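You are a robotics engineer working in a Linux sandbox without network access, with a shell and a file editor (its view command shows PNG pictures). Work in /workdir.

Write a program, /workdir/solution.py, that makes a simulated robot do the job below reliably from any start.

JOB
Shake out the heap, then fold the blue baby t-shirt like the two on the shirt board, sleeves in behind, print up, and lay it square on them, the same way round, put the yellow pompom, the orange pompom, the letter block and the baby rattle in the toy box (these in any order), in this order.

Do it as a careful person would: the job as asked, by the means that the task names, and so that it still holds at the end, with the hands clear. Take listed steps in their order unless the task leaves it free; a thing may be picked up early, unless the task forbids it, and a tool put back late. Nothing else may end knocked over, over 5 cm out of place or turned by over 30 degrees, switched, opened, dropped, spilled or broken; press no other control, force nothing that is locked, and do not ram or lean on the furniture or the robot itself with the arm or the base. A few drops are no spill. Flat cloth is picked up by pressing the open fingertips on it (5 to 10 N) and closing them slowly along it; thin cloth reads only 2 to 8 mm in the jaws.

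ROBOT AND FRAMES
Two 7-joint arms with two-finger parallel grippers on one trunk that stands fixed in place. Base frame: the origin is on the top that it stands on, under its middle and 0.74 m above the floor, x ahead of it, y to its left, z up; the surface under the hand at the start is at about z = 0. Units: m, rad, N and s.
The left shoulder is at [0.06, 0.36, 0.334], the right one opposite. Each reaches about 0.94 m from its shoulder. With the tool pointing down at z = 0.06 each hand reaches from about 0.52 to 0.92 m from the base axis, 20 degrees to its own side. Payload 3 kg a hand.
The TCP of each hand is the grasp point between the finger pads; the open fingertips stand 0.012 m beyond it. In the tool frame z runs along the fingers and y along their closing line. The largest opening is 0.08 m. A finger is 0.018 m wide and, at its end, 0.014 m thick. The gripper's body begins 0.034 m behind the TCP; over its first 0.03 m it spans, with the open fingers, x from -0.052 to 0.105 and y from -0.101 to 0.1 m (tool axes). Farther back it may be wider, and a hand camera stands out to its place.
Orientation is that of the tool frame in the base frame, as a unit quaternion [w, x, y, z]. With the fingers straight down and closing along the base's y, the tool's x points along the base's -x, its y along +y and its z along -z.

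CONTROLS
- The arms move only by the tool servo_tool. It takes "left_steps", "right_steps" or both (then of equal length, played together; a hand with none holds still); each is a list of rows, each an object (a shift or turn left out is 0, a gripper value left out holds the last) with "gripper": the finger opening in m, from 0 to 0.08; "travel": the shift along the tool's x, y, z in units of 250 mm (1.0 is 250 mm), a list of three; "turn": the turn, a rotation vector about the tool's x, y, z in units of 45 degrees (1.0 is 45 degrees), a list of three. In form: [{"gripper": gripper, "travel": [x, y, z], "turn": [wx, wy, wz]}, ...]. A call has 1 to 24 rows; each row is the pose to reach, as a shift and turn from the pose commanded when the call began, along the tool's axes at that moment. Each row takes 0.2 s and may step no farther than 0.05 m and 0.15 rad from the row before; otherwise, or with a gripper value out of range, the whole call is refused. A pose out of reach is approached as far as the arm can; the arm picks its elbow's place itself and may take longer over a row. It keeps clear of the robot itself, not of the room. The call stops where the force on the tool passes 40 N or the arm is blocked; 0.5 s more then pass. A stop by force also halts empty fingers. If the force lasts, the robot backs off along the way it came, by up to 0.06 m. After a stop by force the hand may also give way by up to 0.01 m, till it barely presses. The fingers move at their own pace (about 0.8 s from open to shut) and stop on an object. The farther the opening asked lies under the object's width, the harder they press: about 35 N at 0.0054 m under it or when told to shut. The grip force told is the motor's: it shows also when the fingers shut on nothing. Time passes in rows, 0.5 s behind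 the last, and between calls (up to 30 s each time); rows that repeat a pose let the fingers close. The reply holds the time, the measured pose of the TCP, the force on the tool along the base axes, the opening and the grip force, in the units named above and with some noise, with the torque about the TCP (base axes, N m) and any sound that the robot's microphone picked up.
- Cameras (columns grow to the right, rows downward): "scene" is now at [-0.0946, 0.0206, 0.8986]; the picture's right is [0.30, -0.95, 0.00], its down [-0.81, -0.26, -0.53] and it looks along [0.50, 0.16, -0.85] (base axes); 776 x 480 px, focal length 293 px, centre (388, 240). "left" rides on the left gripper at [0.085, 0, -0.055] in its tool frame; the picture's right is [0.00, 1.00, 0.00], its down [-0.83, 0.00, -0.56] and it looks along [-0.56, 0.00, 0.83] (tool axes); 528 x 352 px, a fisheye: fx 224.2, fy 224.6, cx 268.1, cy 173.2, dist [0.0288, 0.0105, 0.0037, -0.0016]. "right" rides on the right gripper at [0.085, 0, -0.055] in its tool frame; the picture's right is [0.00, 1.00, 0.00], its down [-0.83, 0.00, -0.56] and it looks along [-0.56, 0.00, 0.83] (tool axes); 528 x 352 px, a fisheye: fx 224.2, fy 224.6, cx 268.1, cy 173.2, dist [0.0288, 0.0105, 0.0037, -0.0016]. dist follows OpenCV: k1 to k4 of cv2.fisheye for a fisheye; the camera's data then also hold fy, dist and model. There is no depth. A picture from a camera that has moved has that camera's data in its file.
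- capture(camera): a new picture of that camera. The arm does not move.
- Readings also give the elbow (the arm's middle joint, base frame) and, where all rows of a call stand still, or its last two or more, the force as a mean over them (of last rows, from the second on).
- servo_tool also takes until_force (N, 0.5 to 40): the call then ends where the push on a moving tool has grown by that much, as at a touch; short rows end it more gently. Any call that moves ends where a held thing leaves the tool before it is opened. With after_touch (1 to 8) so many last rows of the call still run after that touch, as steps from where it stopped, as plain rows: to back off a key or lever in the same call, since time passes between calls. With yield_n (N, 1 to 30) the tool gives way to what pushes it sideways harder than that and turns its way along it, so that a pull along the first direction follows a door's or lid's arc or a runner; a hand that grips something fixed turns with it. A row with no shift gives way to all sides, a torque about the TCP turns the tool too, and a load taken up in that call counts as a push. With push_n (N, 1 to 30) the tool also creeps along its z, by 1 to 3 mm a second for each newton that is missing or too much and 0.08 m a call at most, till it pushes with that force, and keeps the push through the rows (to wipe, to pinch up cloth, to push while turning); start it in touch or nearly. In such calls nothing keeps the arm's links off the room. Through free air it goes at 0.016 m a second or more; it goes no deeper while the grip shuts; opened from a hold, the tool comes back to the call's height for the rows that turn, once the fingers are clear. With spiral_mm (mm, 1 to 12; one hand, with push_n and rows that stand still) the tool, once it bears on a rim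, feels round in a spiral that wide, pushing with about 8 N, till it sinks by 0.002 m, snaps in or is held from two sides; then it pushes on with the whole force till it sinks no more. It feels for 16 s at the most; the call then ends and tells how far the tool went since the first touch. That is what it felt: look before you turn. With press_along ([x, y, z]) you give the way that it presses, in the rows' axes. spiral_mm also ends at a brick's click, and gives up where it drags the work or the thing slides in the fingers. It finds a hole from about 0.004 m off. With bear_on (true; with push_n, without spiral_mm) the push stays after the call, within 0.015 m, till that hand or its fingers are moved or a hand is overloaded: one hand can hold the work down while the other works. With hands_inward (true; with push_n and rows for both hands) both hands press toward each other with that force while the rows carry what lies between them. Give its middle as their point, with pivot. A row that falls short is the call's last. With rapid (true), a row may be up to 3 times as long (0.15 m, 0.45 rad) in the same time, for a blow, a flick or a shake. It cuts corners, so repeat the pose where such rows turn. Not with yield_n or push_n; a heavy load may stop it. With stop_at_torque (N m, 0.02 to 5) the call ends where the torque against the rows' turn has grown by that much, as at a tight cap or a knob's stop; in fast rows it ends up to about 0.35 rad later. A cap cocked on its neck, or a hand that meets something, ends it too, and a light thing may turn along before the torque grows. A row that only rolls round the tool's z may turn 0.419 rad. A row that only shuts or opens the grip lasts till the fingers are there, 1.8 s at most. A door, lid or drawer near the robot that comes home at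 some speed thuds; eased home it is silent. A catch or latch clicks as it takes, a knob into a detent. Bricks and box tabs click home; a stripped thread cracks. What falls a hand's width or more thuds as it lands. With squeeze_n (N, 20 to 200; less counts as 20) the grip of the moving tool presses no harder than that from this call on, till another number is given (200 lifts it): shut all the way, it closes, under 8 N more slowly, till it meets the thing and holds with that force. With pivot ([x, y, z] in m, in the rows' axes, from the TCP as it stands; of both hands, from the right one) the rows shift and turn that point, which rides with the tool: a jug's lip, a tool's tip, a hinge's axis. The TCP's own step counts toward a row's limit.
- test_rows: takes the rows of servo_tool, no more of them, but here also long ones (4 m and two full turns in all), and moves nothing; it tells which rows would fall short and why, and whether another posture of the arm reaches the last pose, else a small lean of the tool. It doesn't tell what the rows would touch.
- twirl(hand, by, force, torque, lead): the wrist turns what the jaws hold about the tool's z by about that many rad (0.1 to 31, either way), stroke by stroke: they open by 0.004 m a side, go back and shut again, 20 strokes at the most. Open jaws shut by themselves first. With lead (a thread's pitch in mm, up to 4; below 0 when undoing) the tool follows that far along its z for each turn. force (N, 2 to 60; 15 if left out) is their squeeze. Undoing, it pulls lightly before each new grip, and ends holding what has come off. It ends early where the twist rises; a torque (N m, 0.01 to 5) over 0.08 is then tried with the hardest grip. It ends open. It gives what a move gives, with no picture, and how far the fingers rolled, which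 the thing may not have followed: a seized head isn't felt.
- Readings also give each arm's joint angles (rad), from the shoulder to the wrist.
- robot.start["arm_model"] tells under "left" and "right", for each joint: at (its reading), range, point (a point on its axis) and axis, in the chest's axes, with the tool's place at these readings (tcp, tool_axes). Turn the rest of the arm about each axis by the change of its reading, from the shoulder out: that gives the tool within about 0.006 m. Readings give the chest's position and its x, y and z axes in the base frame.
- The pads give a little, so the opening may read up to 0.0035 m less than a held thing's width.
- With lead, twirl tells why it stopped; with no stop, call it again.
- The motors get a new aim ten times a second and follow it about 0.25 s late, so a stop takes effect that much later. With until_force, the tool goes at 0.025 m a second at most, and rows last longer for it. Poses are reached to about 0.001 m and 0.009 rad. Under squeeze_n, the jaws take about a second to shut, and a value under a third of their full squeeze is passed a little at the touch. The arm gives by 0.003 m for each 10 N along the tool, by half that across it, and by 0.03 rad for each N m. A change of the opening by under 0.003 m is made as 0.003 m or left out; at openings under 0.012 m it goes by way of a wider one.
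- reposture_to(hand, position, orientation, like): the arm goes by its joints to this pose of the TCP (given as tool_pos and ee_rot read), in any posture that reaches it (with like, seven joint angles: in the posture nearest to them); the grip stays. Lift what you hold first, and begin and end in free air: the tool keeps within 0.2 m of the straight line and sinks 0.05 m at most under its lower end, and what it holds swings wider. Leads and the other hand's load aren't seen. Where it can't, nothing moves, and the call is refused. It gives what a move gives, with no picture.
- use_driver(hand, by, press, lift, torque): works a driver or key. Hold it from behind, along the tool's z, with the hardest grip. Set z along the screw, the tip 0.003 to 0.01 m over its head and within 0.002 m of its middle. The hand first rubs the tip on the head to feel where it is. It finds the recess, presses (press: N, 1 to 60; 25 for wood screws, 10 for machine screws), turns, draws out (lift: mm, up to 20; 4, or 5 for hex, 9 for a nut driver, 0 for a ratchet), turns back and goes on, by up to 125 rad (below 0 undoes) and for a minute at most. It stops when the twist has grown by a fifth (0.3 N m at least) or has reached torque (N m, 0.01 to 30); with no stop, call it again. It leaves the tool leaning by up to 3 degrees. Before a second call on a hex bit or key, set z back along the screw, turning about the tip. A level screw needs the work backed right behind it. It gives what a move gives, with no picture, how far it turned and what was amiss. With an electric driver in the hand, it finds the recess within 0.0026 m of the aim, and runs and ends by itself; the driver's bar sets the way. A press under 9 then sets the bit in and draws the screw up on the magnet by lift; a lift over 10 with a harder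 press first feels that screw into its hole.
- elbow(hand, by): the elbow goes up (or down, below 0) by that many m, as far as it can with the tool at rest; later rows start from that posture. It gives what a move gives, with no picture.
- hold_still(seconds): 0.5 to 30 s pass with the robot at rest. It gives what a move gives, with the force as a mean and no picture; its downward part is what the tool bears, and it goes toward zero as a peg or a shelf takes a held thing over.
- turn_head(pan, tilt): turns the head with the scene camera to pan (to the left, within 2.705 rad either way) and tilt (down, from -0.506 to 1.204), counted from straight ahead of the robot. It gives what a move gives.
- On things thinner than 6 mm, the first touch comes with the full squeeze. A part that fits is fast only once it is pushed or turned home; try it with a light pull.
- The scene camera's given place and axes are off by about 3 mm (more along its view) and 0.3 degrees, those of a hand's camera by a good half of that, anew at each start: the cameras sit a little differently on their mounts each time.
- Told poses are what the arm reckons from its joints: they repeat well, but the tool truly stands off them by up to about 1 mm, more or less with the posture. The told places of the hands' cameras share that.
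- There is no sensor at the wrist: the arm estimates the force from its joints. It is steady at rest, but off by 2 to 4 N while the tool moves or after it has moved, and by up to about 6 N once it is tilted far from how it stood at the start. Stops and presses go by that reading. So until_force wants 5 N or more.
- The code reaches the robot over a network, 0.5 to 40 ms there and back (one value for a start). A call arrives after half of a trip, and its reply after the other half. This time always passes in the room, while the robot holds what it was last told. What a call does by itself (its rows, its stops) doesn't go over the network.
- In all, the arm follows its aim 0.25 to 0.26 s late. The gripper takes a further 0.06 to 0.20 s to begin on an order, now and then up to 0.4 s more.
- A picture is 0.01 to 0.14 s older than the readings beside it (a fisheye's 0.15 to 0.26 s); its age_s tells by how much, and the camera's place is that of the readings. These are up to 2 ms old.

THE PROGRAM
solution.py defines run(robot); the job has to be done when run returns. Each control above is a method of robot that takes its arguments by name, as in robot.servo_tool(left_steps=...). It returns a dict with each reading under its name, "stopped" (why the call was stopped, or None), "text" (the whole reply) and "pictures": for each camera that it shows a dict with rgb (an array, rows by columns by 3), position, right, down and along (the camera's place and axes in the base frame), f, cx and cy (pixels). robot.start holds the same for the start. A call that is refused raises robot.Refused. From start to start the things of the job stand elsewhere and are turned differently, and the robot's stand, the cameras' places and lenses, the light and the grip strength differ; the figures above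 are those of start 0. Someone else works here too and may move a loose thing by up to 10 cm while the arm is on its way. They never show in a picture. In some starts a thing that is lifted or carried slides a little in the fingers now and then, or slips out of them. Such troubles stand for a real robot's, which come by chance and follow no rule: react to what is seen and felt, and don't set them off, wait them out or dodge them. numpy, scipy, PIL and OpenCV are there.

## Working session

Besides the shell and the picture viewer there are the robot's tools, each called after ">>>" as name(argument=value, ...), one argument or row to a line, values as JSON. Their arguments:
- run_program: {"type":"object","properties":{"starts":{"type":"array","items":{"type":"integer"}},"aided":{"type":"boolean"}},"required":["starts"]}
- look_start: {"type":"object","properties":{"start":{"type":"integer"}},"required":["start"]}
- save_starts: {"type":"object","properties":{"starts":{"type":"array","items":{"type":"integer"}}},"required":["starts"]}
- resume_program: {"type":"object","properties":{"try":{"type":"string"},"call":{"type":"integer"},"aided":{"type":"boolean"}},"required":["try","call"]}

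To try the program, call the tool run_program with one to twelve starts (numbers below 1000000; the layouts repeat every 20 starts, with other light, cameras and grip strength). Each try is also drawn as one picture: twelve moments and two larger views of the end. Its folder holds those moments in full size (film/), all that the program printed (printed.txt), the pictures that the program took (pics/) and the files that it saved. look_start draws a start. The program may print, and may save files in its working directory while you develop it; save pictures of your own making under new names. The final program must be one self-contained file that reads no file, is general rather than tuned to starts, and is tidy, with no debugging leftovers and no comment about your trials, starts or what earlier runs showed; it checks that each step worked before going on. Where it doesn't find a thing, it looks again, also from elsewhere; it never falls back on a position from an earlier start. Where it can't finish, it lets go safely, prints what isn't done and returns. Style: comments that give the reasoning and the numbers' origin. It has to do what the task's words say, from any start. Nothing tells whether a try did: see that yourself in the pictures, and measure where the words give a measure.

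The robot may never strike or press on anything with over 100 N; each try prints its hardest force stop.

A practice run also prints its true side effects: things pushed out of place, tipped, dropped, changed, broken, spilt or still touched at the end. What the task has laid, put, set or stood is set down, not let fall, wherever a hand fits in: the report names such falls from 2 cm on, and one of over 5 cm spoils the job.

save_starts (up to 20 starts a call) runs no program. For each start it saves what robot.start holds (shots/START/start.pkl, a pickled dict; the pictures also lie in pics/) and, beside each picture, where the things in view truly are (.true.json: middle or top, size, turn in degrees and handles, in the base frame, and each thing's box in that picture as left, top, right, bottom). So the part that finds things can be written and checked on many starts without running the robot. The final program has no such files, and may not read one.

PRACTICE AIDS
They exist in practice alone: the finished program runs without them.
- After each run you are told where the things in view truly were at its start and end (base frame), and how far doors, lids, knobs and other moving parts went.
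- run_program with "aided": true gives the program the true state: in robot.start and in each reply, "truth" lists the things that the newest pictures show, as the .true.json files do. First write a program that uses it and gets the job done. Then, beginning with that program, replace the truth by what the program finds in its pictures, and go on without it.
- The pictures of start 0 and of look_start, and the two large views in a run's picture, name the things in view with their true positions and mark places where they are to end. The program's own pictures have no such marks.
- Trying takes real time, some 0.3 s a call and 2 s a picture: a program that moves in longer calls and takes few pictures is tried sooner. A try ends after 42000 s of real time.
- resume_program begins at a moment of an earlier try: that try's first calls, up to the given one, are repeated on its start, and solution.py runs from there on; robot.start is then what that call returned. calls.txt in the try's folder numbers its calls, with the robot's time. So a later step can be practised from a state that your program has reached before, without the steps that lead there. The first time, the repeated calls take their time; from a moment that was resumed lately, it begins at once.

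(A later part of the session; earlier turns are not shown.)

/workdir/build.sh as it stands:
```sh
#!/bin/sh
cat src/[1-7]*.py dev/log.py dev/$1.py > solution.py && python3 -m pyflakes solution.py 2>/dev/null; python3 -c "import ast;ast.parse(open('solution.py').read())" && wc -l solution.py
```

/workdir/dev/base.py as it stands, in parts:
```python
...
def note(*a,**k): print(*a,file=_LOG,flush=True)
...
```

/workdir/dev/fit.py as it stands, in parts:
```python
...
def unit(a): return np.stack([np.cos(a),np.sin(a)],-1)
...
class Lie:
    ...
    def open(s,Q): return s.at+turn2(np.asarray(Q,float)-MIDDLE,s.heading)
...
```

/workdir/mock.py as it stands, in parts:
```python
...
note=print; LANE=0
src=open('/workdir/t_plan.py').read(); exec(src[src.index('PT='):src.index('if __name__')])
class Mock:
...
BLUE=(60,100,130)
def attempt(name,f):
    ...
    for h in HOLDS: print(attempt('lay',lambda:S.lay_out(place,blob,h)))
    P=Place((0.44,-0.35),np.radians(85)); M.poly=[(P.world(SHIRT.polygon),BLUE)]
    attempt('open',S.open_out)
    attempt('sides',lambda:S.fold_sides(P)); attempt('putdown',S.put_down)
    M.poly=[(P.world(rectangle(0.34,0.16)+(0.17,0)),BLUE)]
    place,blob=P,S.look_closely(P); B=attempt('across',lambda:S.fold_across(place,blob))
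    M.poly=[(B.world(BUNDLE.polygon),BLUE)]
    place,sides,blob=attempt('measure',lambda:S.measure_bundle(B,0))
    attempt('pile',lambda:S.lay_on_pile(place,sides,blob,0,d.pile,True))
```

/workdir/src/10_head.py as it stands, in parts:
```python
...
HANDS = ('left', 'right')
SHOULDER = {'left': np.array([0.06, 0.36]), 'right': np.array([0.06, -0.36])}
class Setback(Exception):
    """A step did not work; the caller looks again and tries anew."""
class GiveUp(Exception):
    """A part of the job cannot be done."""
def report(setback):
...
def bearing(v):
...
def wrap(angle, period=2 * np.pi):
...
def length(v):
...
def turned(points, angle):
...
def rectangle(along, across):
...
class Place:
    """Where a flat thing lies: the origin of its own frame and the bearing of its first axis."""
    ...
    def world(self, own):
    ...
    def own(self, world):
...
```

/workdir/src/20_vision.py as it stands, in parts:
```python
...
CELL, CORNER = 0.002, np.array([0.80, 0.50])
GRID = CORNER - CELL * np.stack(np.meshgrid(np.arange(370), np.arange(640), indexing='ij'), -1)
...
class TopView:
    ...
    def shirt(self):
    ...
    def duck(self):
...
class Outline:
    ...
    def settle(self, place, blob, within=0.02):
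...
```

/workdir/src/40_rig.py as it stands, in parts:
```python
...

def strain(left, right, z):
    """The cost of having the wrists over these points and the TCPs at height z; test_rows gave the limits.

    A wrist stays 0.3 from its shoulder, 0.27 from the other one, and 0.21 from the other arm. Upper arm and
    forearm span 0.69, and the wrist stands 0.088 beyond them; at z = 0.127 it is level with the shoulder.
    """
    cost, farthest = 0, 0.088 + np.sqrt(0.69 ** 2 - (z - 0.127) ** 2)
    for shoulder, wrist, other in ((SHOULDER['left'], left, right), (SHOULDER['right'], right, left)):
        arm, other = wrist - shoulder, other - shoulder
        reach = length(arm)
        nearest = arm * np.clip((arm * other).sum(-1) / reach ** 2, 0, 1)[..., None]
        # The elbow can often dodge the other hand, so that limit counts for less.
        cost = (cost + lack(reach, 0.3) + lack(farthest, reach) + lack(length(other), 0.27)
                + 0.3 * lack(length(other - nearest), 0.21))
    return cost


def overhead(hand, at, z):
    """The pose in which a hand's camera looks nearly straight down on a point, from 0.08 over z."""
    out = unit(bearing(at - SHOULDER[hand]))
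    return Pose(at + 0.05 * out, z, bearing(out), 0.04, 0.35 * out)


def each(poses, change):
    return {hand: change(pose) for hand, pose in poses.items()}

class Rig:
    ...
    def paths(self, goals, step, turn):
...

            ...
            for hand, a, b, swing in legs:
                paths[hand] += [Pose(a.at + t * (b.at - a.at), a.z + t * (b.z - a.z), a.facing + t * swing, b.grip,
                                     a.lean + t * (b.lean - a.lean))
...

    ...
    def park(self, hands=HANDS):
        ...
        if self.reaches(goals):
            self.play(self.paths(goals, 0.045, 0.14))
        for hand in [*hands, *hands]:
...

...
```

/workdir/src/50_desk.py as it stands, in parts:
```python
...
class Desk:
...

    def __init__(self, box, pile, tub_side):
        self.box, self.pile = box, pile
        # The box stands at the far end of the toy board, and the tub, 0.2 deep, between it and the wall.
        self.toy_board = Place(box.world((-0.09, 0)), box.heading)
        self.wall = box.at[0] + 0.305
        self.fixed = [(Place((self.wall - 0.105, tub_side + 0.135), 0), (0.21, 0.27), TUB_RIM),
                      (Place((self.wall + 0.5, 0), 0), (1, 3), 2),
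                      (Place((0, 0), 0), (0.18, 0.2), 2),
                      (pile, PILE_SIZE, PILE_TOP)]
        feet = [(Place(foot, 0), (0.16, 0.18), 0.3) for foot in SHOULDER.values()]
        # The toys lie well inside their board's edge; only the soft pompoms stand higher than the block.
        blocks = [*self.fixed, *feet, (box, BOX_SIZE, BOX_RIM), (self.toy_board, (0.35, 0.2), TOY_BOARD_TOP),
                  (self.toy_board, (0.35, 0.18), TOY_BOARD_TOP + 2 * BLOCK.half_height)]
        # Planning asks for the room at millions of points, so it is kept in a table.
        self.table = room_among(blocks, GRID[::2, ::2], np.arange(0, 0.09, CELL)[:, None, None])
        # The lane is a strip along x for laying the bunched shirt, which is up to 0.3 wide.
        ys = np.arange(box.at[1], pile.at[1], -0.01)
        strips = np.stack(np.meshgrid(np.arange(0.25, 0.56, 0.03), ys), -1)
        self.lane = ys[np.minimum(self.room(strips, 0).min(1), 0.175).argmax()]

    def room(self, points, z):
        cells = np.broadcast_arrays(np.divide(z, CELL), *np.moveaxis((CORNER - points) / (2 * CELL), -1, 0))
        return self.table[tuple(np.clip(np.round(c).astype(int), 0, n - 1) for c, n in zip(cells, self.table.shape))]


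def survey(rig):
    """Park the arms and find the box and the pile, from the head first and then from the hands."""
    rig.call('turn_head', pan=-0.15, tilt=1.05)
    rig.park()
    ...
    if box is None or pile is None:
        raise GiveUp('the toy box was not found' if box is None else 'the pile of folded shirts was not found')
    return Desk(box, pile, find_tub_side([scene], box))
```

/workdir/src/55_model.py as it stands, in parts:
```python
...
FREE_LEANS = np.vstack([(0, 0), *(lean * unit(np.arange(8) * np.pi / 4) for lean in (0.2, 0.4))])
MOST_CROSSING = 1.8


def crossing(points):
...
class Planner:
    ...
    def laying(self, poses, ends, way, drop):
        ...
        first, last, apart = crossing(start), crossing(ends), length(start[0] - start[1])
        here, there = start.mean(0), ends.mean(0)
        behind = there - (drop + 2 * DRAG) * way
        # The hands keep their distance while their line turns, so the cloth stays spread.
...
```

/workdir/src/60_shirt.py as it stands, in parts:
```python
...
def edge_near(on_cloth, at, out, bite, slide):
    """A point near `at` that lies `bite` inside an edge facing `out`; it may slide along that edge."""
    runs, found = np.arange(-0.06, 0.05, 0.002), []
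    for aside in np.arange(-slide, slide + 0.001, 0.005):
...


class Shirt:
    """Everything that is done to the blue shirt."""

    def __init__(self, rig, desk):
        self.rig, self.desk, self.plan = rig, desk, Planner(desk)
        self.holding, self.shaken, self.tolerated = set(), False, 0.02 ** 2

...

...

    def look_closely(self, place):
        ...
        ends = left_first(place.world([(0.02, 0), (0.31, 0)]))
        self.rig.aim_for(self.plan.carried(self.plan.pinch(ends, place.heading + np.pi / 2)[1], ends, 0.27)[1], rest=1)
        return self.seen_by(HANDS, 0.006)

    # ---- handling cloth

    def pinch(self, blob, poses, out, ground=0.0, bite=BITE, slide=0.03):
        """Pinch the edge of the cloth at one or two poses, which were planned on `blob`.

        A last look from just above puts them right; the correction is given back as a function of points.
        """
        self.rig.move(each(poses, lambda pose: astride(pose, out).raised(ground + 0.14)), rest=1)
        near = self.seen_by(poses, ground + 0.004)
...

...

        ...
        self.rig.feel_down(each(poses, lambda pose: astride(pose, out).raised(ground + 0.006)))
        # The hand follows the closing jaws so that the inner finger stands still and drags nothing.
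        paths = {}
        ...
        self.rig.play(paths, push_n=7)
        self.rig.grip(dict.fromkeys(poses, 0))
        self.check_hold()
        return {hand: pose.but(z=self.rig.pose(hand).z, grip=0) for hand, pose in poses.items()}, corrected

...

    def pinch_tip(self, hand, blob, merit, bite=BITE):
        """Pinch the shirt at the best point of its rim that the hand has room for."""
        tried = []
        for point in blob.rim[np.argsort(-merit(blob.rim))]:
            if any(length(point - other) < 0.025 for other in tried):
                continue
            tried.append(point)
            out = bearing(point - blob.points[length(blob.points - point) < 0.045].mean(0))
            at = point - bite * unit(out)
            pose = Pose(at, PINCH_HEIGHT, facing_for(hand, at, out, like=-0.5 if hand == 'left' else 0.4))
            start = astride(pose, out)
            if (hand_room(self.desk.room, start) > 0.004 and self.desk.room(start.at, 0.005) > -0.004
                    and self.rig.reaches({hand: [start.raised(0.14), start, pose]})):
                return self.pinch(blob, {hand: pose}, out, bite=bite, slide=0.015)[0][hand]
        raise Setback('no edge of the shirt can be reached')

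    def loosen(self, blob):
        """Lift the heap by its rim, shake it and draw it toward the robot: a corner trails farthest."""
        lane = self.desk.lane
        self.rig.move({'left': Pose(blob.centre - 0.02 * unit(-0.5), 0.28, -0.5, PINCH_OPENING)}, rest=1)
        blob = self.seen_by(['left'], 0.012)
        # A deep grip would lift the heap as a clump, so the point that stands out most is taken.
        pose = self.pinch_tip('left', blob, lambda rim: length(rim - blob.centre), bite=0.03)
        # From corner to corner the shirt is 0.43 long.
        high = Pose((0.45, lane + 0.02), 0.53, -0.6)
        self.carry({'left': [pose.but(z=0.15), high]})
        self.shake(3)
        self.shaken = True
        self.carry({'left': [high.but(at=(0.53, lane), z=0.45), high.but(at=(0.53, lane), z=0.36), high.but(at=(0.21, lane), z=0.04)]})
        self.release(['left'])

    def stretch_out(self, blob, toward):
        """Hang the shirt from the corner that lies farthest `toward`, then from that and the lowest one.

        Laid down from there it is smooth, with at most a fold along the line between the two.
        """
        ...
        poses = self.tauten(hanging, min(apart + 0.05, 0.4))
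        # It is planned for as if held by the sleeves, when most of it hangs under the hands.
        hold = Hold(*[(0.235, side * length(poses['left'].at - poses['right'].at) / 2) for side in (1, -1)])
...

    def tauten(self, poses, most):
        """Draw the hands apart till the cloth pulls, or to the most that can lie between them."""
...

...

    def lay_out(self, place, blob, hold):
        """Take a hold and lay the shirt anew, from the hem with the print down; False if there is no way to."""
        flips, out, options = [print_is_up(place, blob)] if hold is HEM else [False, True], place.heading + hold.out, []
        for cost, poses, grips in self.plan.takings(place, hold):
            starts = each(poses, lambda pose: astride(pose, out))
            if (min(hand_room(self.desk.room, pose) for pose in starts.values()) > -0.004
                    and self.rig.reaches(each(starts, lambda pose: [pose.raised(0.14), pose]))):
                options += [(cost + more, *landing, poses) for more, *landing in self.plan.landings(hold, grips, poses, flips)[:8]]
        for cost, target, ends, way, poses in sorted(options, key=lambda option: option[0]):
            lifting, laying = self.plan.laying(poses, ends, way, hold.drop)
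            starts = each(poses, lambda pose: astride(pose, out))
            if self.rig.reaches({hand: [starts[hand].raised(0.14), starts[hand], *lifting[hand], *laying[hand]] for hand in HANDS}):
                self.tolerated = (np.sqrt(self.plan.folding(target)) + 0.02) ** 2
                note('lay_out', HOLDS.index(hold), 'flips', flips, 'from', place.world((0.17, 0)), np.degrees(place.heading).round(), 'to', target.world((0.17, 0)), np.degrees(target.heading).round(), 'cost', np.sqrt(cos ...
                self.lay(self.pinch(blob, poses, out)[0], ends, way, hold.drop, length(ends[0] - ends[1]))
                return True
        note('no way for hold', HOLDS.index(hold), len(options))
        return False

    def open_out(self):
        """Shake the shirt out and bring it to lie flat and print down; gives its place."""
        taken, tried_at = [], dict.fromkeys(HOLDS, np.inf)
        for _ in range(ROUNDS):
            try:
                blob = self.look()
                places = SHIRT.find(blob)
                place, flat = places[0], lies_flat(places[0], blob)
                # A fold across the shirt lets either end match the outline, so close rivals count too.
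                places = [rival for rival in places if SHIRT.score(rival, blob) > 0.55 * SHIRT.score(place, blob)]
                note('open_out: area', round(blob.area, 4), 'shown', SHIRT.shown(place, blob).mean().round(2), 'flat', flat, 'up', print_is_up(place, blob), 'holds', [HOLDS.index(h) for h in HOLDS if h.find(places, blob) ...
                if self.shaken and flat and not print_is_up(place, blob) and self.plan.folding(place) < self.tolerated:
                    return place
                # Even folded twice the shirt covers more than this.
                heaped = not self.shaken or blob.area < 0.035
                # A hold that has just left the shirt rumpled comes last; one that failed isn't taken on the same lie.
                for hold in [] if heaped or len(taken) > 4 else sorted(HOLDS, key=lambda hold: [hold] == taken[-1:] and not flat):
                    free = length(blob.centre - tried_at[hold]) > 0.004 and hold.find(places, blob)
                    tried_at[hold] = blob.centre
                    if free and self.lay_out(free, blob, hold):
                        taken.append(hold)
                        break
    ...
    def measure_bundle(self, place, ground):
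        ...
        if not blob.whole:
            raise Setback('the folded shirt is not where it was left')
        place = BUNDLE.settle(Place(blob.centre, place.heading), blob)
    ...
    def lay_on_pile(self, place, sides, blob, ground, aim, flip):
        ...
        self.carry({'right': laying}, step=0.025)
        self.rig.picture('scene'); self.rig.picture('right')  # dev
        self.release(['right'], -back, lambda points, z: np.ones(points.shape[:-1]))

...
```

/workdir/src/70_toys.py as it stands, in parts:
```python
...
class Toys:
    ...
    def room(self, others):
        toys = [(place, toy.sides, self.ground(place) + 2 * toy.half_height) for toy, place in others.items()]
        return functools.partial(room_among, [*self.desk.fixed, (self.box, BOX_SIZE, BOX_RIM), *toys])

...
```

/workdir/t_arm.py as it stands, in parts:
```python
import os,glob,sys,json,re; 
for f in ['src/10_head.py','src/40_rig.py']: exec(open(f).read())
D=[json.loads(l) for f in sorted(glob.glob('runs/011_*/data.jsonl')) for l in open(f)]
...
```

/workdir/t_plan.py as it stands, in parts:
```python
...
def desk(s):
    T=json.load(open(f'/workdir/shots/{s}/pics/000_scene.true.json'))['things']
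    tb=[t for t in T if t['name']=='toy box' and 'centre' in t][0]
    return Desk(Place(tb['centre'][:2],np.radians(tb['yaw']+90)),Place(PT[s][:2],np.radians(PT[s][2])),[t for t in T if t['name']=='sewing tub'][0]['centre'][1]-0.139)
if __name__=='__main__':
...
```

```bash
cd /workdir; python3 - <<'E'
import re
s=open('src/40_rig.py').read()
a=s.index('def strain('); b=s.index('def overhead(')
s=s[:a]+'''def strain(left, right, z):
    """The cost of having the wrists over these points and the TCPs at height z.

    Upper arm and forearm span 0.69, the wrist stands 0.1 beyond them, and at z = 0.127 it is level with
    the shoulder. The gaps that a wrist wants from its own shoulder, the other one, the other arm and the
    other wrist, and their weights, are fitted to test_rows: at a cost of 0.03 ** 2 half of all poses fail.
    """
    cost, farthest = 0.12 * lack(length(left - right), 0.26), 0.1 + np.sqrt(0.69 ** 2 - (z - 0.127) ** 2)
    for shoulder, wrist, other in ((SHOULDER['left'], left, right), (SHOULDER['right'], right, left)):
        arm, other = wrist - shoulder, other - shoulder
        reach = length(arm)
        nearest = arm * np.clip((arm * other).sum(-1) / reach ** 2, 0, 1)[..., None]
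        cost = (cost + 12 * lack(farthest, reach) + 0.12 * lack(reach, 0.33) + 0.5 * lack(length(other), 0.25)
                + 0.03 * lack(length(other - nearest), 0.2))
    return cost


def between(hand, a, b, t):
    """A point on the way from a to b; it goes round the hand's shoulder instead of passing close to it."""
    a, b = a - SHOULDER[hand], b - SHOULDER[hand]
    point = a + t * (b - a)
    return SHOULDER[hand] + point * max(1, min(length(a), length(b), 0.36) / length(point))


'''+s[b:]
s=s.replace("paths[hand] += [Pose(a.at + t * (b.at - a.at), a.z","paths[hand] += [Pose(between(hand, a.at, b.at, t), a.z")
s=s.replace("self.play(self.paths(goals, 0.045, 0.14))","self.play(self.paths(goals, 0.04, 0.14))")
open('src/40_rig.py','w').write(s)
E
python3 dev/t_land.py 0 2 8 10 16 7
```

```text
 0 st  11 [ 0.35 -0.25] -124 take   5 | sh  11 0.50,-0.17  30 |  64 0.42,-0.20  70 f[39, 17, 45] |  46 0.44,-0.19 230 f[7, 24, 25] 13
 2 st  15 [ 0.42 -0.18]  -86 take   8 | sh  15 0.50,-0.09   0 |  78 0.40,-0.08  20 f[58, 27, 32] |  73 0.42,-0.07 240 f[8, 14, 51] 14
 8 st  13 [ 0.48 -0.2 ]  -86 take   5 | sh  17 0.38,-0.06 190 |  84 0.40,-0.05 260 f[20, 40, 45] |  72 0.40,-0.11  30 f[29, 45, 35] 14
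10 st  11 [ 0.49 -0.17]  -76 take   6 | sh  12 0.54,-0.11   0 |  38 0.46,-0.12  70 f[17, 9, 26] |  48 0.46,-0.10 230 f[7, 14, 35] 14
16 st  11 [ 0.35 -0.26] -124 take   5 | sh  13 0.44,-0.19 230 |  45 0.46,-0.17 230 f[7, 20, 33] |  48 0.44,-0.17  70 f[28, 12, 33] 13
 7 st  19 [ 0.47 -0.26]  -76 take  17 | sh  15 0.48,-0.20  30 |  86 0.36,-0.18 320 f[33, 52, 47] |  73 0.38,-0.15 220 f[9, 43, 32] 14
```

```bash
cd /workdir; cp -r src bak/src_015; python3 - <<'E'
s=open('src/60_shirt.py').read()

s=s.replace("runs, found = np.arange(-0.06, 0.05, 0.002), []","runs, found = np.arange(-0.09, 0.05, 0.002), []")
s=s.replace('''class Shirt:
    """Everything that is done to the blue shirt."""
''','''def descent(pose, out):
    """The open hand's way down to a pinch."""
    return [astride(pose, out).raised(pose.z + 0.125), astride(pose, out)]


def arcs(poses, crease, layers):
    """The paths of pinched cloth over a crease to its mirror image, flat enough to leave it slack."""
    goals = {}
    for hand, pose in poses.items():
        end = mirrored(pose.at, crease)
        middle, rise = (pose.at + end) / 2, np.clip(0.4 * length(end - pose.at), 0.04, HIGH_RISE)
        # Each layer of the shirt lies about 0.005 thick.
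        low = FINGERTIP + 0.005 * (layers + 1)
        goals[hand] = [pose.but(at=middle + (pose.at - middle) * np.cos(t), z=pose.z + (low - pose.z) * t / np.pi + rise * np.sin(t))
                       for t in np.linspace(0, np.pi, 7)[1:]]
    return goals


class Shirt:
    """Everything that is done to the blue shirt."""
''')
s=s.replace("self.holding, self.shaken, self.tolerated = set(), False, 0.02 ** 2","self.holding, self.shaken, self.stretches = set(), False, 0")
s=s.replace("self.plan.pinch(ends, place.heading + np.pi / 2)[1], ends","self.plan.pinch(ends, place.heading + np.pi / 2)[1][0], ends")
s=s.replace('''    # ---- handling cloth

''','''    # ---- handling cloth

    def can(self, goals):
        """Whether the hands have room all along their paths, and the arms can follow."""
        poses = itertools.chain(*self.rig.paths(goals, 0.03, 0.3).values())
        return all(hand_room(self.desk.room, pose) > -0.003 for pose in poses) and self.rig.reaches(goals)

''')
s=s.replace('''        # The hand follows the closing jaws''','''        # Pressed, even the folded shirt is only 0.007 thick; a hand that stops much higher has met something else.
        if any(self.rig.pose(hand).z > ground + FINGERTIP + 0.018 for hand in poses):
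            raise Setback('a hand did not get down to the cloth')
        # The hand follows the closing jaws''')
s=s.replace('''        self.rig.grip(dict.fromkeys(poses, 0))
        self.check_hold()
''','''        # Easing off the desk keeps the last squeeze from wedging the fingers against it.
        self.rig.play({hand: [self.rig.pose(hand).but(z=self.rig.pose(hand).z + 0.002, grip=0)] for hand in poses})
        self.check_hold()
''')

a=s.index('    def pinch_tip('); b=s.index('    def stretch_out(')
s=s[:a]+'''    def pinch_tip(self, hand, blob, merit, bite=BITE):
        """Pinch the shirt at the best point of its rim that the hand has room for."""
        tried = []
        for point in blob.rim[np.argsort(-merit(blob.rim))]:
            if any(length(point - other) < 0.025 for other in tried):
                continue
            tried.append(point)
            out = bearing(point - blob.points[length(blob.points - point) < 0.045].mean(0))
            at = point - bite * unit(out)
            ground = self.desk.ground(at)
            pose = Pose(at, ground + PINCH_HEIGHT, facing_for(hand, at, out, like=-0.5 if hand == 'left' else 0.4))
            start = astride(pose, out)
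            if (hand_room(self.desk.room, start) > 0.004 and self.desk.room(start.at, ground + 0.005) > -0.004
                    and self.can({hand: [*descent(pose, out), pose]})):
                return self.pinch(blob, {hand: pose}, out, ground, bite, slide=0.015)[0][hand]
        raise Setback('no edge of the shirt can be reached')

    def loosen(self, blob):
        """Lift the heap by its rim, shake it and draw it toward the robot: a corner trails farthest."""
        lane = self.desk.lane
        hand, facing = ('left', -0.6) if length(blob.centre - SHOULDER['left']) < 0.72 else ('right', 0.4)
        self.rig.move({hand: Pose(blob.centre - 0.02 * unit(facing), 0.28, facing, PINCH_OPENING)}, rest=1)
        blob = self.seen_by([hand], self.desk.ground(blob.centre) + 0.012)
        # A deep grip would lift the heap as a clump, so the point that stands out most is taken.
        pose = self.pinch_tip(hand, blob, lambda rim: length(rim - blob.centre), bite=0.03)
        # From corner to corner the shirt is 0.43 long.
        high = Pose((0.45, lane + 0.02), 0.53, facing)
        self.carry({hand: [pose.but(z=pose.z + 0.135), high]})
        self.shake(3)
        self.shaken = True
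        near = 0.21 if hand == 'left' else 0.28
        self.carry({hand: [high.but(at=(0.53, lane), z=0.45), high.but(at=(0.53, lane), z=0.36), high.but(at=(near, lane), z=0.04)]})
        self.release([hand])

'''+s[b:]

a=s.index('        # It is planned for as if held by the sleeves'); b=s.index('    def tauten(')
s=s[:a]+'''        # If this has been needed before, the best landing didn't serve, so a later one is begun with.
        self.stretches += 1
        for cost, target, ends, way in self.plan.landings(DIAGONAL, DIAGONAL.grips, poses, (False, True))[3 * (self.stretches - 1):]:
            lifting, laying = self.plan.laying(poses, ends, way, DIAGONAL.drop)
            if self.can({hand: lifting[hand] + laying[hand] for hand in HANDS}):
                note('stretch to', target.world((0.17, 0)), np.degrees(target.heading).round(), 'way', np.degrees(bearing(way)).round(), 'cost', np.sqrt(cost).round(3))
                return self.lay(poses, ends, way, DIAGONAL.drop)
        raise Setback('there is no room to lay the shirt down')

'''+s[b:]

a=s.index('    def lay_out(')
s=s[:a]+'''    def lay_out(self, place, blob, hold):
        """Take a hold and lay the shirt anew, from the hem with the print down; False if there is no way to."""
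        flips, out, options = [print_is_up(place, blob)] if hold is HEM else [False, True], place.heading + hold.out, []
        for cost, ranked, grips in self.plan.takings(place, hold):
            for poses in itertools.islice((poses for poses in ranked if self.can(each(poses, lambda pose: descent(pose, out)))), 1):
                options += [(cost + more, *landing, poses) for more, *landing in self.plan.landings(hold, grips, poses, flips)[:12]]
        options.sort(key=lambda option: option[0])
        # From the hem, a landing where the three folds can be made comes first, better still with room to spare.
        for spares, (cost, target, ends, way, poses) in itertools.product((LANDING_SCATTER, [(0, 0)], []), options):
            lifting, laying = self.plan.laying(poses, ends, way, hold.drop)
            if ((hold is not HEM or all(self.foldable(Place(target.at + spare, target.heading)) for spare in spares))
                    and self.can({hand: descent(poses[hand], out) + lifting[hand] + laying[hand] for hand in HANDS})):
                note('lay_out', HOLDS.index(hold), 'flips', flips, 'from', place.world((0.17, 0)), np.degrees(place.heading).round(), 'to', target.world((0.17, 0)), np.degrees(target.heading).round(), 'cost', np.sqrt(cost).round(3), 'spares', len(spares), 'crossing', np.degrees([crossing(points_of(poses)), crossing(ends)]).round())
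                self.lay(self.pinch(blob, poses, out)[0], ends, way, hold.drop, length(ends[0] - ends[1]))
                return True
        note('no way for hold', HOLDS.index(hold), len(options))
        return False

    def open_out(self):
        """Shake the shirt out and bring it to lie flat and print down where it can be folded; gives its place."""
        taken, tried_at = [], dict.fromkeys(HOLDS, np.inf)
        for _ in range(ROUNDS):
            try:
                blob = self.look()
                places = SHIRT.find(blob)
                place, flat = places[0], lies_flat(places[0], blob)
                # A fold across the shirt lets either end match the outline, so close rivals count too.
                places = [rival for rival in places if SHIRT.score(rival, blob) > 0.55 * SHIRT.score(place, blob)]
                note('open_out: area', round(blob.area, 4), 'shown', SHIRT.shown(place, blob).mean().round(2), 'flat', flat, 'up', print_is_up(place, blob), 'holds', [HOLDS.index(h) for h in HOLDS if h.find(places, blob)], 'cost', np.sqrt(self.plan.folding(place)).round(3), 'at', place.world((0.17, 0)), np.degrees(place.heading).round())
                if self.shaken and flat and not print_is_up(place, blob) and self.foldable(place):
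                    return place
                # Even folded twice the shirt covers more than this.
                heaped = not self.shaken or blob.area < 0.035
                # A hold that has just left the shirt rumpled yields to the next; one that failed isn't taken on the same lie.
                order = sorted(HOLDS, key=lambda hold: HOLDS.index(hold) + 1.5 * ([hold] == taken[-1:] and not flat))
                for hold in [] if heaped or len(taken) > 4 else order:
                    free = length(blob.centre - tried_at[hold]) > 0.004 and hold.find(places, blob)
                    tried_at[hold] = blob.centre
                    if free and self.lay_out(free, blob, hold):
                        taken.append(hold)
                        break
                else:
                    taken = []
                    if heaped:
                        self.loosen(blob)
                        blob = self.look()
                    self.stretch_out(blob, 0 if heaped else np.pi / 2)
                tried_at = dict.fromkeys(HOLDS, np.inf)
            except Setback as setback:
                report(setback)
                self.put_down()
        raise GiveUp('the shirt could not be laid out flat')

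    # ---- folding

    def way_to_fold(self, grips, crease):
        """The best poses from which the arms can carry two points over a crease, or None."""
        _, ranked, out = self.plan.fold(grips, crease)
        for poses in ranked:
            over = arcs(poses, crease, 3)
            if self.can({hand: descent(poses[hand], out) + over[hand] for hand in HANDS}):
                return poses, out
        return None

    def foldable(self, place):
        folds = sorted(((place.world(grips), place.world(crease)) for grips, crease in FOLDS), key=lambda fold: -self.plan.fold(*fold)[0])
        return all(self.way_to_fold(*fold) for fold in folds)

    def turn_over(self, blob, grips, crease, layers, bite, slide):
        way = self.way_to_fold(grips, crease)
        if way is None:
            self.rig.park()
            way = self.way_to_fold(grips, crease)
        if way is None:
            raise Setback('the arms cannot make the next fold where the shirt lies')
        note('fold leans', [round(float(p.lean @ unit(p.facing)), 2) for p in way[0].values()])
        poses, corrected = self.pinch(blob, *way, bite=bite, slide=slide)
        self.carry(arcs(poses, corrected(crease), layers), step=0.03)
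        if layers == 4: self.rig.picture('left'); self.rig.picture('right')  # dev
        self.release(HANDS, -unit(way[1]))

    def fold_sides(self, place):
        """Turn both sides in, sleeves and all; gives the place and the look of the strip."""
        blob = self.look_closely(place)
        place = SHIRT.settle(place, blob)
        for layers, side in enumerate((1, -1), 2):
            self.turn_over(blob, place.world(SIDE_GRIPS * (1, side)), place.world(SIDE_CREASE * (1, side)), layers, BITE, 0.02)
            blob = self.look_closely(place)
            edges = np.array([np.max(side * span(place, blob, a, a + 0.06)[:, 1]) for a in np.arange(0, 0.3, 0.06)])
            note('side', side, 'edges', edges, 'length', span(place, blob)[:, 0])
            if edges.max() > 0.11:
                raise Setback('a side of the shirt did not fold in straight')
        return place, blob

    def fold_across(self, place, blob):
        """Bring the collar down over the hem, which turns the print up; gives the middle of the bundle."""
        hem, collar = span(place, blob)[:, 0]
        low, high = span(place, blob, collar - 0.08, collar - 0.04)[:, 1]
        note('strip', hem, collar, low, high)
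        grips = [(collar - SHIRT_LENGTH + CROSS_GRIPS[0, 0], side) for side in (high - 0.014, low + 0.014)]
        crease = CROSS_CREASE + ((hem + collar - SHIRT_LENGTH) / 2, 0)
        self.turn_over(blob, place.world(grips), place.world(crease), 4, 0.028, 0)
        return place.world((hem + 0.075, 0))
'''
s=s.replace("        self.rig.picture('scene'); self.rig.picture('right')  # dev\n","")
open('src/60_shirt.py','w').write(s)

s=open('src/55_model.py').read()
s=s.replace('''MOST_CROSSING = 1.8
''','''MOST_CROSSING = 1.8
LANDING_SCATTER = 0.012 * unit(np.arange(3) * 2 * np.pi / 3)    # a laid shirt ends about this far off its aim
''')
s=s.replace('''        here, there = start.mean(0), ends.mean(0)
''','''        # The edge that stands in the jaws comes to lie 0.012 farther on than they are.
        here, there = start.mean(0), ends.mean(0) - 0.012 * way
''')
open('src/55_model.py','w').write(s)

s=open('src/50_desk.py').read()
a=s.index('    def __init__(self, box, pile, tub_side)'); b=s.index('    def room(self')
s=s[:a]+'''    def __init__(self, box, pile, tub_side):
        self.box = box
        # The box stands at the far end of the toy board, and the tub, 0.2 deep, between it and the wall.
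        self.toy_board = Place(box.world((-0.09, 0)), box.heading)
        self.wall = box.at[0] + 0.305
        self.fixed = [(Place((self.wall - 0.105, tub_side + 0.135), 0), (0.21, 0.27), TUB_RIM),
                      (Place((self.wall + 0.5, 0), 0), (1, 3), 2),
                      (Place((0, 0), 0), (0.18, 0.2), 2)]
        feet = [(Place(foot, 0), (0.16, 0.18), 0.3) for foot in SHOULDER.values()]
        # The toys lie well inside their board's edge; only the soft pompoms stand higher than the block.
        self.blocks = [*self.fixed, *feet, (box, BOX_SIZE, BOX_RIM), (self.toy_board, (0.35, 0.2), TOY_BOARD_TOP),
                       (self.toy_board, (0.35, 0.18), TOY_BOARD_TOP + 2 * BLOCK.half_height)]
        self.place_pile(pile)
        # The lane is a strip along x for laying the bunched shirt, which is up to 0.3 wide.
        ys = np.arange(box.at[1], pile.at[1], -0.01)
        strips = np.stack(np.meshgrid(np.arange(0.25, 0.56, 0.03), ys), -1)
        self.lane = ys[np.minimum(self.room(strips, 0).min(1), 0.175).argmax()]

    def place_pile(self, pile):
        # Planning asks for the room at millions of points, so it is kept in a table.
        self.pile, heights = pile, np.arange(0, 0.09, CELL)[:, None, None]
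        self.table = room_among([*self.blocks, (pile, PILE_SIZE, PILE_TOP)], GRID[::2, ::2], heights)

    def ground(self, point):
        """The height of what bears the shirt at a point."""
        return PILE_TOP if gap_to(self.pile, PILE_SIZE, point) < 0 else 0.0

'''+s[b:]
open('src/50_desk.py','w').write(s)
E
cat > src/65_stack.py <<'E'


# ---------------------------------------------------------------- onto the pile

# Hung from one hand the folded shirt falls open, and the left hand doesn't reach the pile. So the right
# hand tows it there by the middle of its fold, and it follows like a trailer with its axle this far behind.
AXLE = 0.11
TOWED = np.array([(x, y) for x in (BITE, BITE - PILE_SIZE[0] / 2, BITE - PILE_SIZE[0]) for y in (-0.082, 0, 0.082)])


def curves(start, goal, radius):
    """The ways from one place to another by an arc, a straight and an arc, as points and headings."""
    def arc(centre, first, last, side):
        turn = side * (side * (last - first) % (2 * np.pi))
        headings = first + np.linspace(0, turn, 2 + int(abs(turn) / 0.2))
        return centre - side * radius * unit(headings + np.pi / 2), headings

    for first, last in itertools.product((1, -1), repeat=2):
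        a, b = start.world((0, first * radius)), goal.world((0, last * radius))
        if length(b - a) > abs(first - last) * radius:
            line = bearing(b - a) + np.arcsin((first - last) * radius / length(b - a))
            leaving = arc(a, start.heading, line, first)
            arriving = arc(b, leaving[1][-1], goal.heading, last)
            straight = np.linspace(leaving[0][-1], arriving[0][0], 2 + int(length(b - a) / 0.03))[1:-1]
            yield (np.vstack([leaving[0], straight, arriving[0]]),
                   np.r_[leaving[1], np.full(len(straight), leaving[1][-1]), arriving[1]])


class Bundle:
    """The folded shirt as a hand's camera sees it from above: place, sides and whether it is neat."""

    def __init__(self, blob):
        self.blob, duck = blob, GRID[blob.view.duck() & blob.mask]
        if len(duck) < 100:
            raise Setback('the print of the folded shirt does not show')
        # The print lies toward the fold, away from the collar.
        sides = np.radians(cv2.minAreaRect(blob.polygon.astype(np.float32))[2]) + np.arange(4) * np.pi / 2
        place = BUNDLE.settle(Place(blob.centre, sides[(unit(sides) @ (blob.centre - duck.mean(0))).argmax()]), blob)
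        low, high = span(place, blob)
        self.place, self.sides = Place(place.world((low + high) / 2), place.heading), high - low
        self.fill, self.duck = blob.area / self.sides.prod(), self.place.own(duck.mean(0))
        note('bundle', self.place.at, np.degrees(self.place.heading).round(1), 'sides', self.sides, 'fill', round(self.fill, 2), 'duck', self.duck, len(duck))

    def neat(self):
        return np.abs(self.sides - PILE_SIZE).max() < 0.021 and self.fill > 0.85 and abs(self.duck[1]) < 0.02

    def miss(self, pile):
        """How far the farthest corner lies from where it would if the bundle lay square on the pile."""
        return length(self.place.world(rectangle(*PILE_SIZE)) - pile.world(rectangle(*PILE_SIZE))).max()


class Stacker:
    """Brings the folded shirt onto the pile with the right hand."""

    def __init__(self, shirt):
        self.shirt, self.rig, self.desk = shirt, shirt.rig, shirt.desk

    def find_pile_again(self):
        for shift in (0, 0.08, -0.06):
            self.rig.aim_for({'right': overhead('right', self.desk.pile.at + (shift, 0), 0.33 + abs(shift))}, rest=1)
            pile = find_pile([self.rig.picture('right')])
            if pile:
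                return self.desk.place_pile(pile)
        raise Setback('the pile of folded shirts was not found')

    def look_at(self, middle):
        for _ in range(2):
            self.rig.aim_for({'right': overhead('right', middle, self.desk.ground(middle) + 0.27)}, rest=1)
            blob = self.shirt.seen_by(['right'], self.desk.ground(middle) + 0.012)
            if blob.whole and length(blob.centre - middle) < 0.06:
                return Bundle(blob)
            middle = blob.centre
        raise Setback('the folded shirt is not where it was left')

    def routes(self, bundle, aim):
        """Paths of the hand that tow the bundle to a place, as cost and poses, best first."""
        behind = (BITE - bundle.sides[0] / 2 + AXLE, 0)
        start, found = Place(bundle.place.world(behind), bundle.place.heading + np.pi), []
        ground, goal = self.desk.ground(bundle.place.at), aim.world(behind)
        for radius, run, side in itertools.product((0.12, 0.09, 0.06, 0.04), (0.12, 0.09, 0.06, 0.03), (1, -1)):
            for axles, headings in curves(start, Place(goal + run * unit(aim.heading), aim.heading + np.pi), radius):
                axles = np.vstack([axles, np.linspace(axles[-1], goal, 5)[1:]])
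                headings = np.r_[headings, [headings[-1]] * 4]
                grips = axles + AXLE * unit(headings)
                turns = headings + side * np.pi / 2 - np.unwrap([wrist_middle('right', at) for at in grips])
                if np.abs(turns - turns[0] + wrap(turns[0])).max() > WRIST_RANGE:
                    continue
                cloth = grips[:, None] + turned(TOWED, headings[:, None])
                # The fold is carried just off the desk, and over the pile so high that its corners clear that.
                near = np.minimum.accumulate(gap_to(self.desk.pile, PILE_SIZE, cloth[:, :3]).min(1))
                heights = np.interp(near, (0.015, 0.06), (TOW_HIGH, TOW_LOW))
                # Close to its own foot the arm gets down only with the tool's top leaning outward.
                arms = grips - SHOULDER['right']
                leans = np.clip((0.33 - length(arms)) / WRIST, 0, 0.5)
                lowest = self.desk.ground(aim.at) + FINGERTIP + 0.015 + 0.04 * leans[-1]
                to_go = np.r_[np.cumsum(length(np.diff(grips[::-1], axis=0)))[::-1], 0]
                heights = np.minimum(heights, lowest + 0.6 * to_go)
                poses = [Pose(at, z, heading + side * np.pi / 2, 0, lean * unit(bearing(arm)))
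                         for at, z, heading, lean, arm in zip(grips, heights, headings, leans, arms)]
                poses[0].z = ground + PINCH_HEIGHT
                # Cloth may brush the wall but no loose thing. Wide bends and a long last run keep it in shape.
                cost = (9 * lack(min(hand_room(self.desk.room, pose) for pose in poses), 0.012)
                        + lack(room_among(self.desk.blocks, cloth, 0.008).min(), 0.01)
                        + 1e-6 * np.abs(np.diff(headings)).sum() / radius + 0.004 * lack(run, 0.12) + 1e-4 * to_go[0])
                found.append((cost, poses, radius, run))
        return sorted(found, key=lambda route: route[0])

    def tow(self, bundle, aim):
        out = bundle.place.heading + np.pi
        for cost, poses, radius, run in self.routes(bundle, aim)[:20]:
            if self.shirt.can({'right': descent(poses[0], out) + poses}):
                break
        else:
            raise Setback('there is no way to tow the folded shirt')
        note('tow cost', np.sqrt(cost).round(3), 'radius', radius, 'run', run, 'facings', np.degrees([p.facing for p in poses[::4]]).round())
        held = self.shirt.pinch(bundle.blob, {'right': poses[0]}, out, self.desk.ground(bundle.place.at), slide=0)[0]['right']
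        poses = [held.but(z=poses[1].z), *poses[1:]]
        for k in range(0, len(poses), 7):  # dev
            self.shirt.carry({'right': poses[k:k + 7]}, step=0.025)
            self.rig.picture('right'); self.rig.picture('left')  # dev
        self.shirt.release(['right'], -unit(aim.heading), lambda points, z: np.ones(points.shape[:-1]))

    def slide(self, bundle, aim, force=5):
        """Press on the middle of the bundle with the open fingertips and slide it."""
        top = self.desk.ground(bundle.place.at) + FINGERTIP
        pose = Pose(bundle.place.at, top, facing_for('right', bundle.place.at, bundle.place.heading), 0.08)
        self.rig.move({'right': [pose.raised(top + 0.1), pose.raised(top + 0.04)]})
        self.rig.feel_down({'right': pose})
        start = self.rig.pose('right')
        start = start.but(z=start.z + EASE)
        end = start.but(at=aim.at, facing=start.facing + wrap(aim.heading - bundle.place.heading))
        self.rig.move({'right': [start, end]}, step=0.01)
        self.rig.move({'right': end.raised(top + 0.1)})


ROUNDS, HIGH_RISE, TOW_LOW, TOW_HIGH, EASE = 7, 0.06, 0.04, 0.095, 0.002
E
sed -i 's/\[\*self.desk.fixed, (self.box, BOX_SIZE, BOX_RIM), \*toys\]/[*self.desk.fixed, (self.box, BOX_SIZE, BOX_RIM), *toys]/' src/70_toys.py; grep -n 'desk.fixed' src/70_toys.py
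```

```text
74:        return functools.partial(room_among, [*self.desk.fixed, (self.box, BOX_SIZE, BOX_RIM), *toys])
```

```bash
cd /workdir; cat > dev/e7.py <<'E'
import traceback
def planning(g):
    Rig.call=_call
    for s in [8,2,7,10,16,17,18,4,5,13,15,1,12,14,19,11,9,6,3,0][LANE-900::1]:
        d=DESKS[s]; d=Desk(Place(d[0],d[1]),Place(d[2],d[3]),d[4]); S=Shirt(g,d); P=S.plan; t=time.time(); out=f'{s}'
        poses={'left':Pose((0.3,d.lane+0.22),0.36,-0.7),'right':Pose((0.6,d.lane-0.02),0.36,-0.7)}
        c,p,ends,way=P.landings(DIAGONAL,DIAGONAL.grips,poses,(0,1))[0]
        c,poses,grips=min(P.takings(p,SHOULDERS),key=lambda t:t[0])
        c,p,ends,way=P.landings(SHOULDERS,grips,poses[0],(0,1))[0]
        c,poses,grips=min(P.takings(p,HEM),key=lambda t:t[0]); o=p.heading+np.pi
        poses=next((q for q in poses if S.can(each(q,lambda x:descent(x,o)))),None)
        if poses is None: note(s,'no taking'); continue
        for flip in (0,1):
            out+=' |'
            for c,q,ends,way in P.landings(HEM,grips,poses,[flip])[:8]:
                li,la=P.laying(poses,ends,way,HEM.drop)
                a=S.can({h:descent(poses[h],o)+li[h]+la[h] for h in HANDS})
                f=a and S.foldable(q); n=f and all(S.foldable(Place(q.at+x,q.heading)) for x in LANDING_SCATTER)
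                out+=f' {np.degrees(q.heading):.0f}:{np.sqrt(c)*1000:.0f}'+('**' if n else '*' if f else '' if a else 'x')
                if n: break
        note(out,round(time.time()-t))
        if time.time()-_T0>3300: break
def run(robot):
    global HIGH_RISE
    g=Rig(robot)
    if 900<=LANE<920: g.park(); return planning(g)
    d=survey(g); note('box',d.box.at,d.box.heading,'pile',d.pile.at,d.pile.heading,'lane',d.lane)
    S=Shirt(g,d); K=Stacker(S)
    if LANE%20 in (2,16): HIGH_RISE=0.09; note('HIGH RISE')
    try:
        place=S.open_out()
        note('STAGE sides')
        place,blob=S.fold_sides(place)
        note('STAGE across')
        middle=S.fold_across(place,blob)
        g.park()
        note('STAGE pile')
        K.find_pile_again()
        b=K.look_at(middle)
        K.tow(b,d.pile)
        b=K.look_at(d.pile.at)
        note('on pile',d.pile.own(b.place.at),np.degrees(wrap(b.place.heading-d.pile.heading)).round(1),'miss',b.miss(d.pile).round(3))
        K.slide(b,d.pile)
        b=K.look_at(d.pile.at)
        note('on pile',d.pile.own(b.place.at),np.degrees(wrap(b.place.heading-d.pile.heading)).round(1),'miss',b.miss(d.pile).round(3))
        g.park(); g.picture('scene')
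    except Exception as e:
        note('FAILED',traceback.format_exc()[-600:])
        try: S.put_down()
        except Exception as e: note('put_down',e)
E
python3 - <<'E'
import json
exec(open('/workdir/t_plan.py').read().split("if __name__")[0])
D={}
for s in range(20):
    T=json.load(open(f'/workdir/shots/{s}/pics/000_scene.true.json'))['things']
    tb=[t for t in T if t['name']=='toy box' and 'centre' in t][0]
    D[s]=(tb['centre'][:2],round(float(np.radians(tb['yaw']+90)),3),PT[s][:2],round(float(np.radians(PT[s][2])),3),round([t for t in T if t['name']=='sewing tub'][0]['centre'][1]-0.139,3))
open('/workdir/dev/e7.py','a').write('DESKS='+repr(D)+'\n')
E
python3 - <<'E'
s=open('/workdir/mock.py').read()
a=s.index("    M.poly=[(P.world(rectangle(0.34,0.16)")
s=s[:a]+'''    M.poly=[(P.world(rectangle(0.34,0.16)+(0.17,0)),BLUE)]
    place,blob=P,S.look_closely(P); mid=attempt('across',lambda:S.fold_across(place,blob))
    K=Stacker(S); B=Place(mid,P.heading+np.pi); YEL=(230,200,50)
    M.poly=[(B.world(BUNDLE.polygon),BLUE),(B.world(rectangle(0.05,0.05)-(0.03,0)),YEL)]; M.z=0.012
    b=attempt('measure',lambda:K.look_at(mid))
    attempt('tow',lambda:K.tow(b,d.pile)); attempt('slide',lambda:K.slide(b,d.pile))
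'''
s=s.replace("P=Place((0.44,-0.35),np.radians(85))","P=Place((0.55,-0.06),np.radians(230))")
open('/workdir/mock.py','w').write(s)
E
sed -i 's/^ROUNDS, HIGH_RISE/ROUNDS, HIGH_RISE/' src/65_stack.py; time python3 mock.py 2>&1 | cut -c1-220
```

```text
OK look 3.3 s
OK loosen 22.3 s
stretch to [ 0.42  -0.202] 30.0 way -114.0 cost 0.008
OK stretch 39.2 s
lay_out 0 flips [np.False_] from [ 0.441 -0.17 ] 130.0 to [ 0.44  -0.192] 230.0 cost 0.144 spares 3 crossing [-50.  50.]
OK lay 23.7 s
True
lay_out 1 flips [False, True] from [ 0.441 -0.17 ] 130.0 to [ 0.5   -0.172] 30.0 cost 0.026 spares 3 crossing [-50.  30.]
OK lay 22.0 s
True
lay_out 2 flips [False, True] from [ 0.441 -0.17 ] 130.0 to [ 0.46  -0.152] 50.0 cost 0.037 spares 3 crossing [ 60. -60.]
OK lay 24.3 s
True
lay_out 3 flips [False, True] from [ 0.441 -0.17 ] 130.0 to [ 0.46  -0.152] 50.0 cost 0.024 spares 3 crossing [ 20. -60.]
OK lay 23.5 s
True
open_out: area 0.0984 shown 1.0 flat True up False holds [0, 1, 2, 3] cost 0.037 at [ 0.441 -0.19 ] 230.0
OK open 4.1 s
fold leans [-0.12, 0.0]
side 1 edges [0.127 0.128 0.129 0.201 0.207] length [0.    0.333]
setback sides a side of the shirt did not fold in straight
OK putdown 3.8 s
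strip 0.00011049696656453388 0.33987529127158134 -0.07967635002998605 0.07955948167177138
fold leans [-0.12, -0.34]
OK across 14.4 s
bundle [ 0.501 -0.119] 50.0 sides [0.175 0.166] fill 0.98 duck [-0.028 -0.   ] 645
OK measure 3.9 s
tow cost 0.011 radius 0.09 run 0.06 facings [320. 364. 386. 386. 386. 352. 307. 273.]
OK tow 22.8 s
OK slide 20.0 s
real	0m19.629s
user	0m19.410s
sys	0m0.466s
```

```bash
cd /workdir; cat > dev/t_tow.py <<'E'
import sys; exec(open('/workdir/t_plan.py').read().split("if __name__")[0])
class O: pass
S=2.2; tiles=[]
def px(p): return np.round((CORNER-np.asarray(p))[...,::-1]/CELL/S*1.0-(60,-10)).astype(np.int32)
for s in map(int,sys.argv[1:]):
    d=desk(s); K=Stacker.__new__(Stacker); K.desk=d; row=[]
    for h in (230,70,30,320):
        h=np.radians(h); b=O(); b.sides=PILE_SIZE; b.place=Place(np.array((0.43,d.lane))-0.09*unit(h),h+np.pi)
        t=time.time(); R=K.routes(b,d.pile); im=np.full((175,230,3),255,np.uint8)
        for pl,si,top in [*d.blocks,(d.pile,PILE_SIZE,0)]: cv2.polylines(im,[px(pl.world(rectangle(*si)))],True,(0,0,0),1)
        if R:
            c,poses,r,run=R[0]; side=np.sign(wrap(poses[0].facing-h))
            for p in poses[::4]+poses[-1:]:
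                cv2.polylines(im,[px(Place(p.at,p.facing-side*np.pi/2).world(TOWED[[0,2,8,6]]))],True,(230,170,120),1)
            cv2.polylines(im,[px([p.at for p in poses])],False,(0,0,255),1)
            cv2.putText(im,f'{s} c{np.sqrt(c):.3f} r{r} s{run} {side:.0f}',(2,170),0,0.4,(0,0,0))
        row.append(im)
    tiles.append(np.hstack(row))
cv2.imwrite('/workdir/pics/tow.png',np.vstack(tiles)); print(time.time()-t)
E
python3 dev/t_tow.py 0 2 8 16 7
```

```text
0.07361245155334473
```

View /workdir/pics/tow.png

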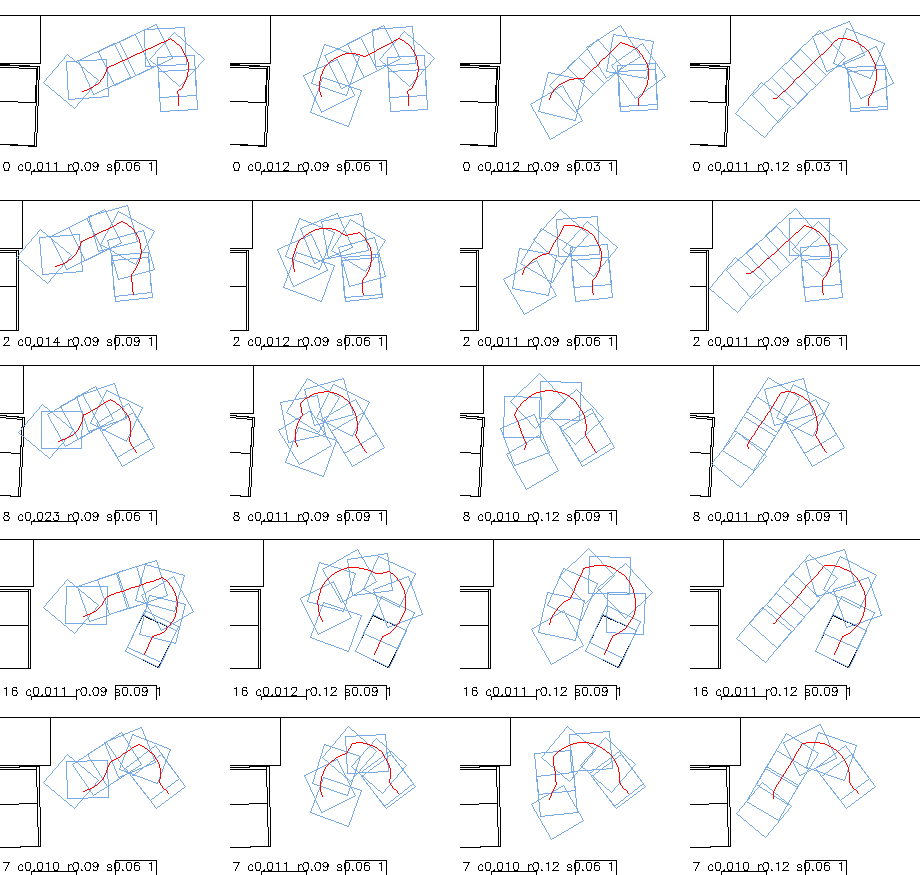

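```bash
cd /workdir; ./build.sh e7
```

```text
1644 solution.py
```

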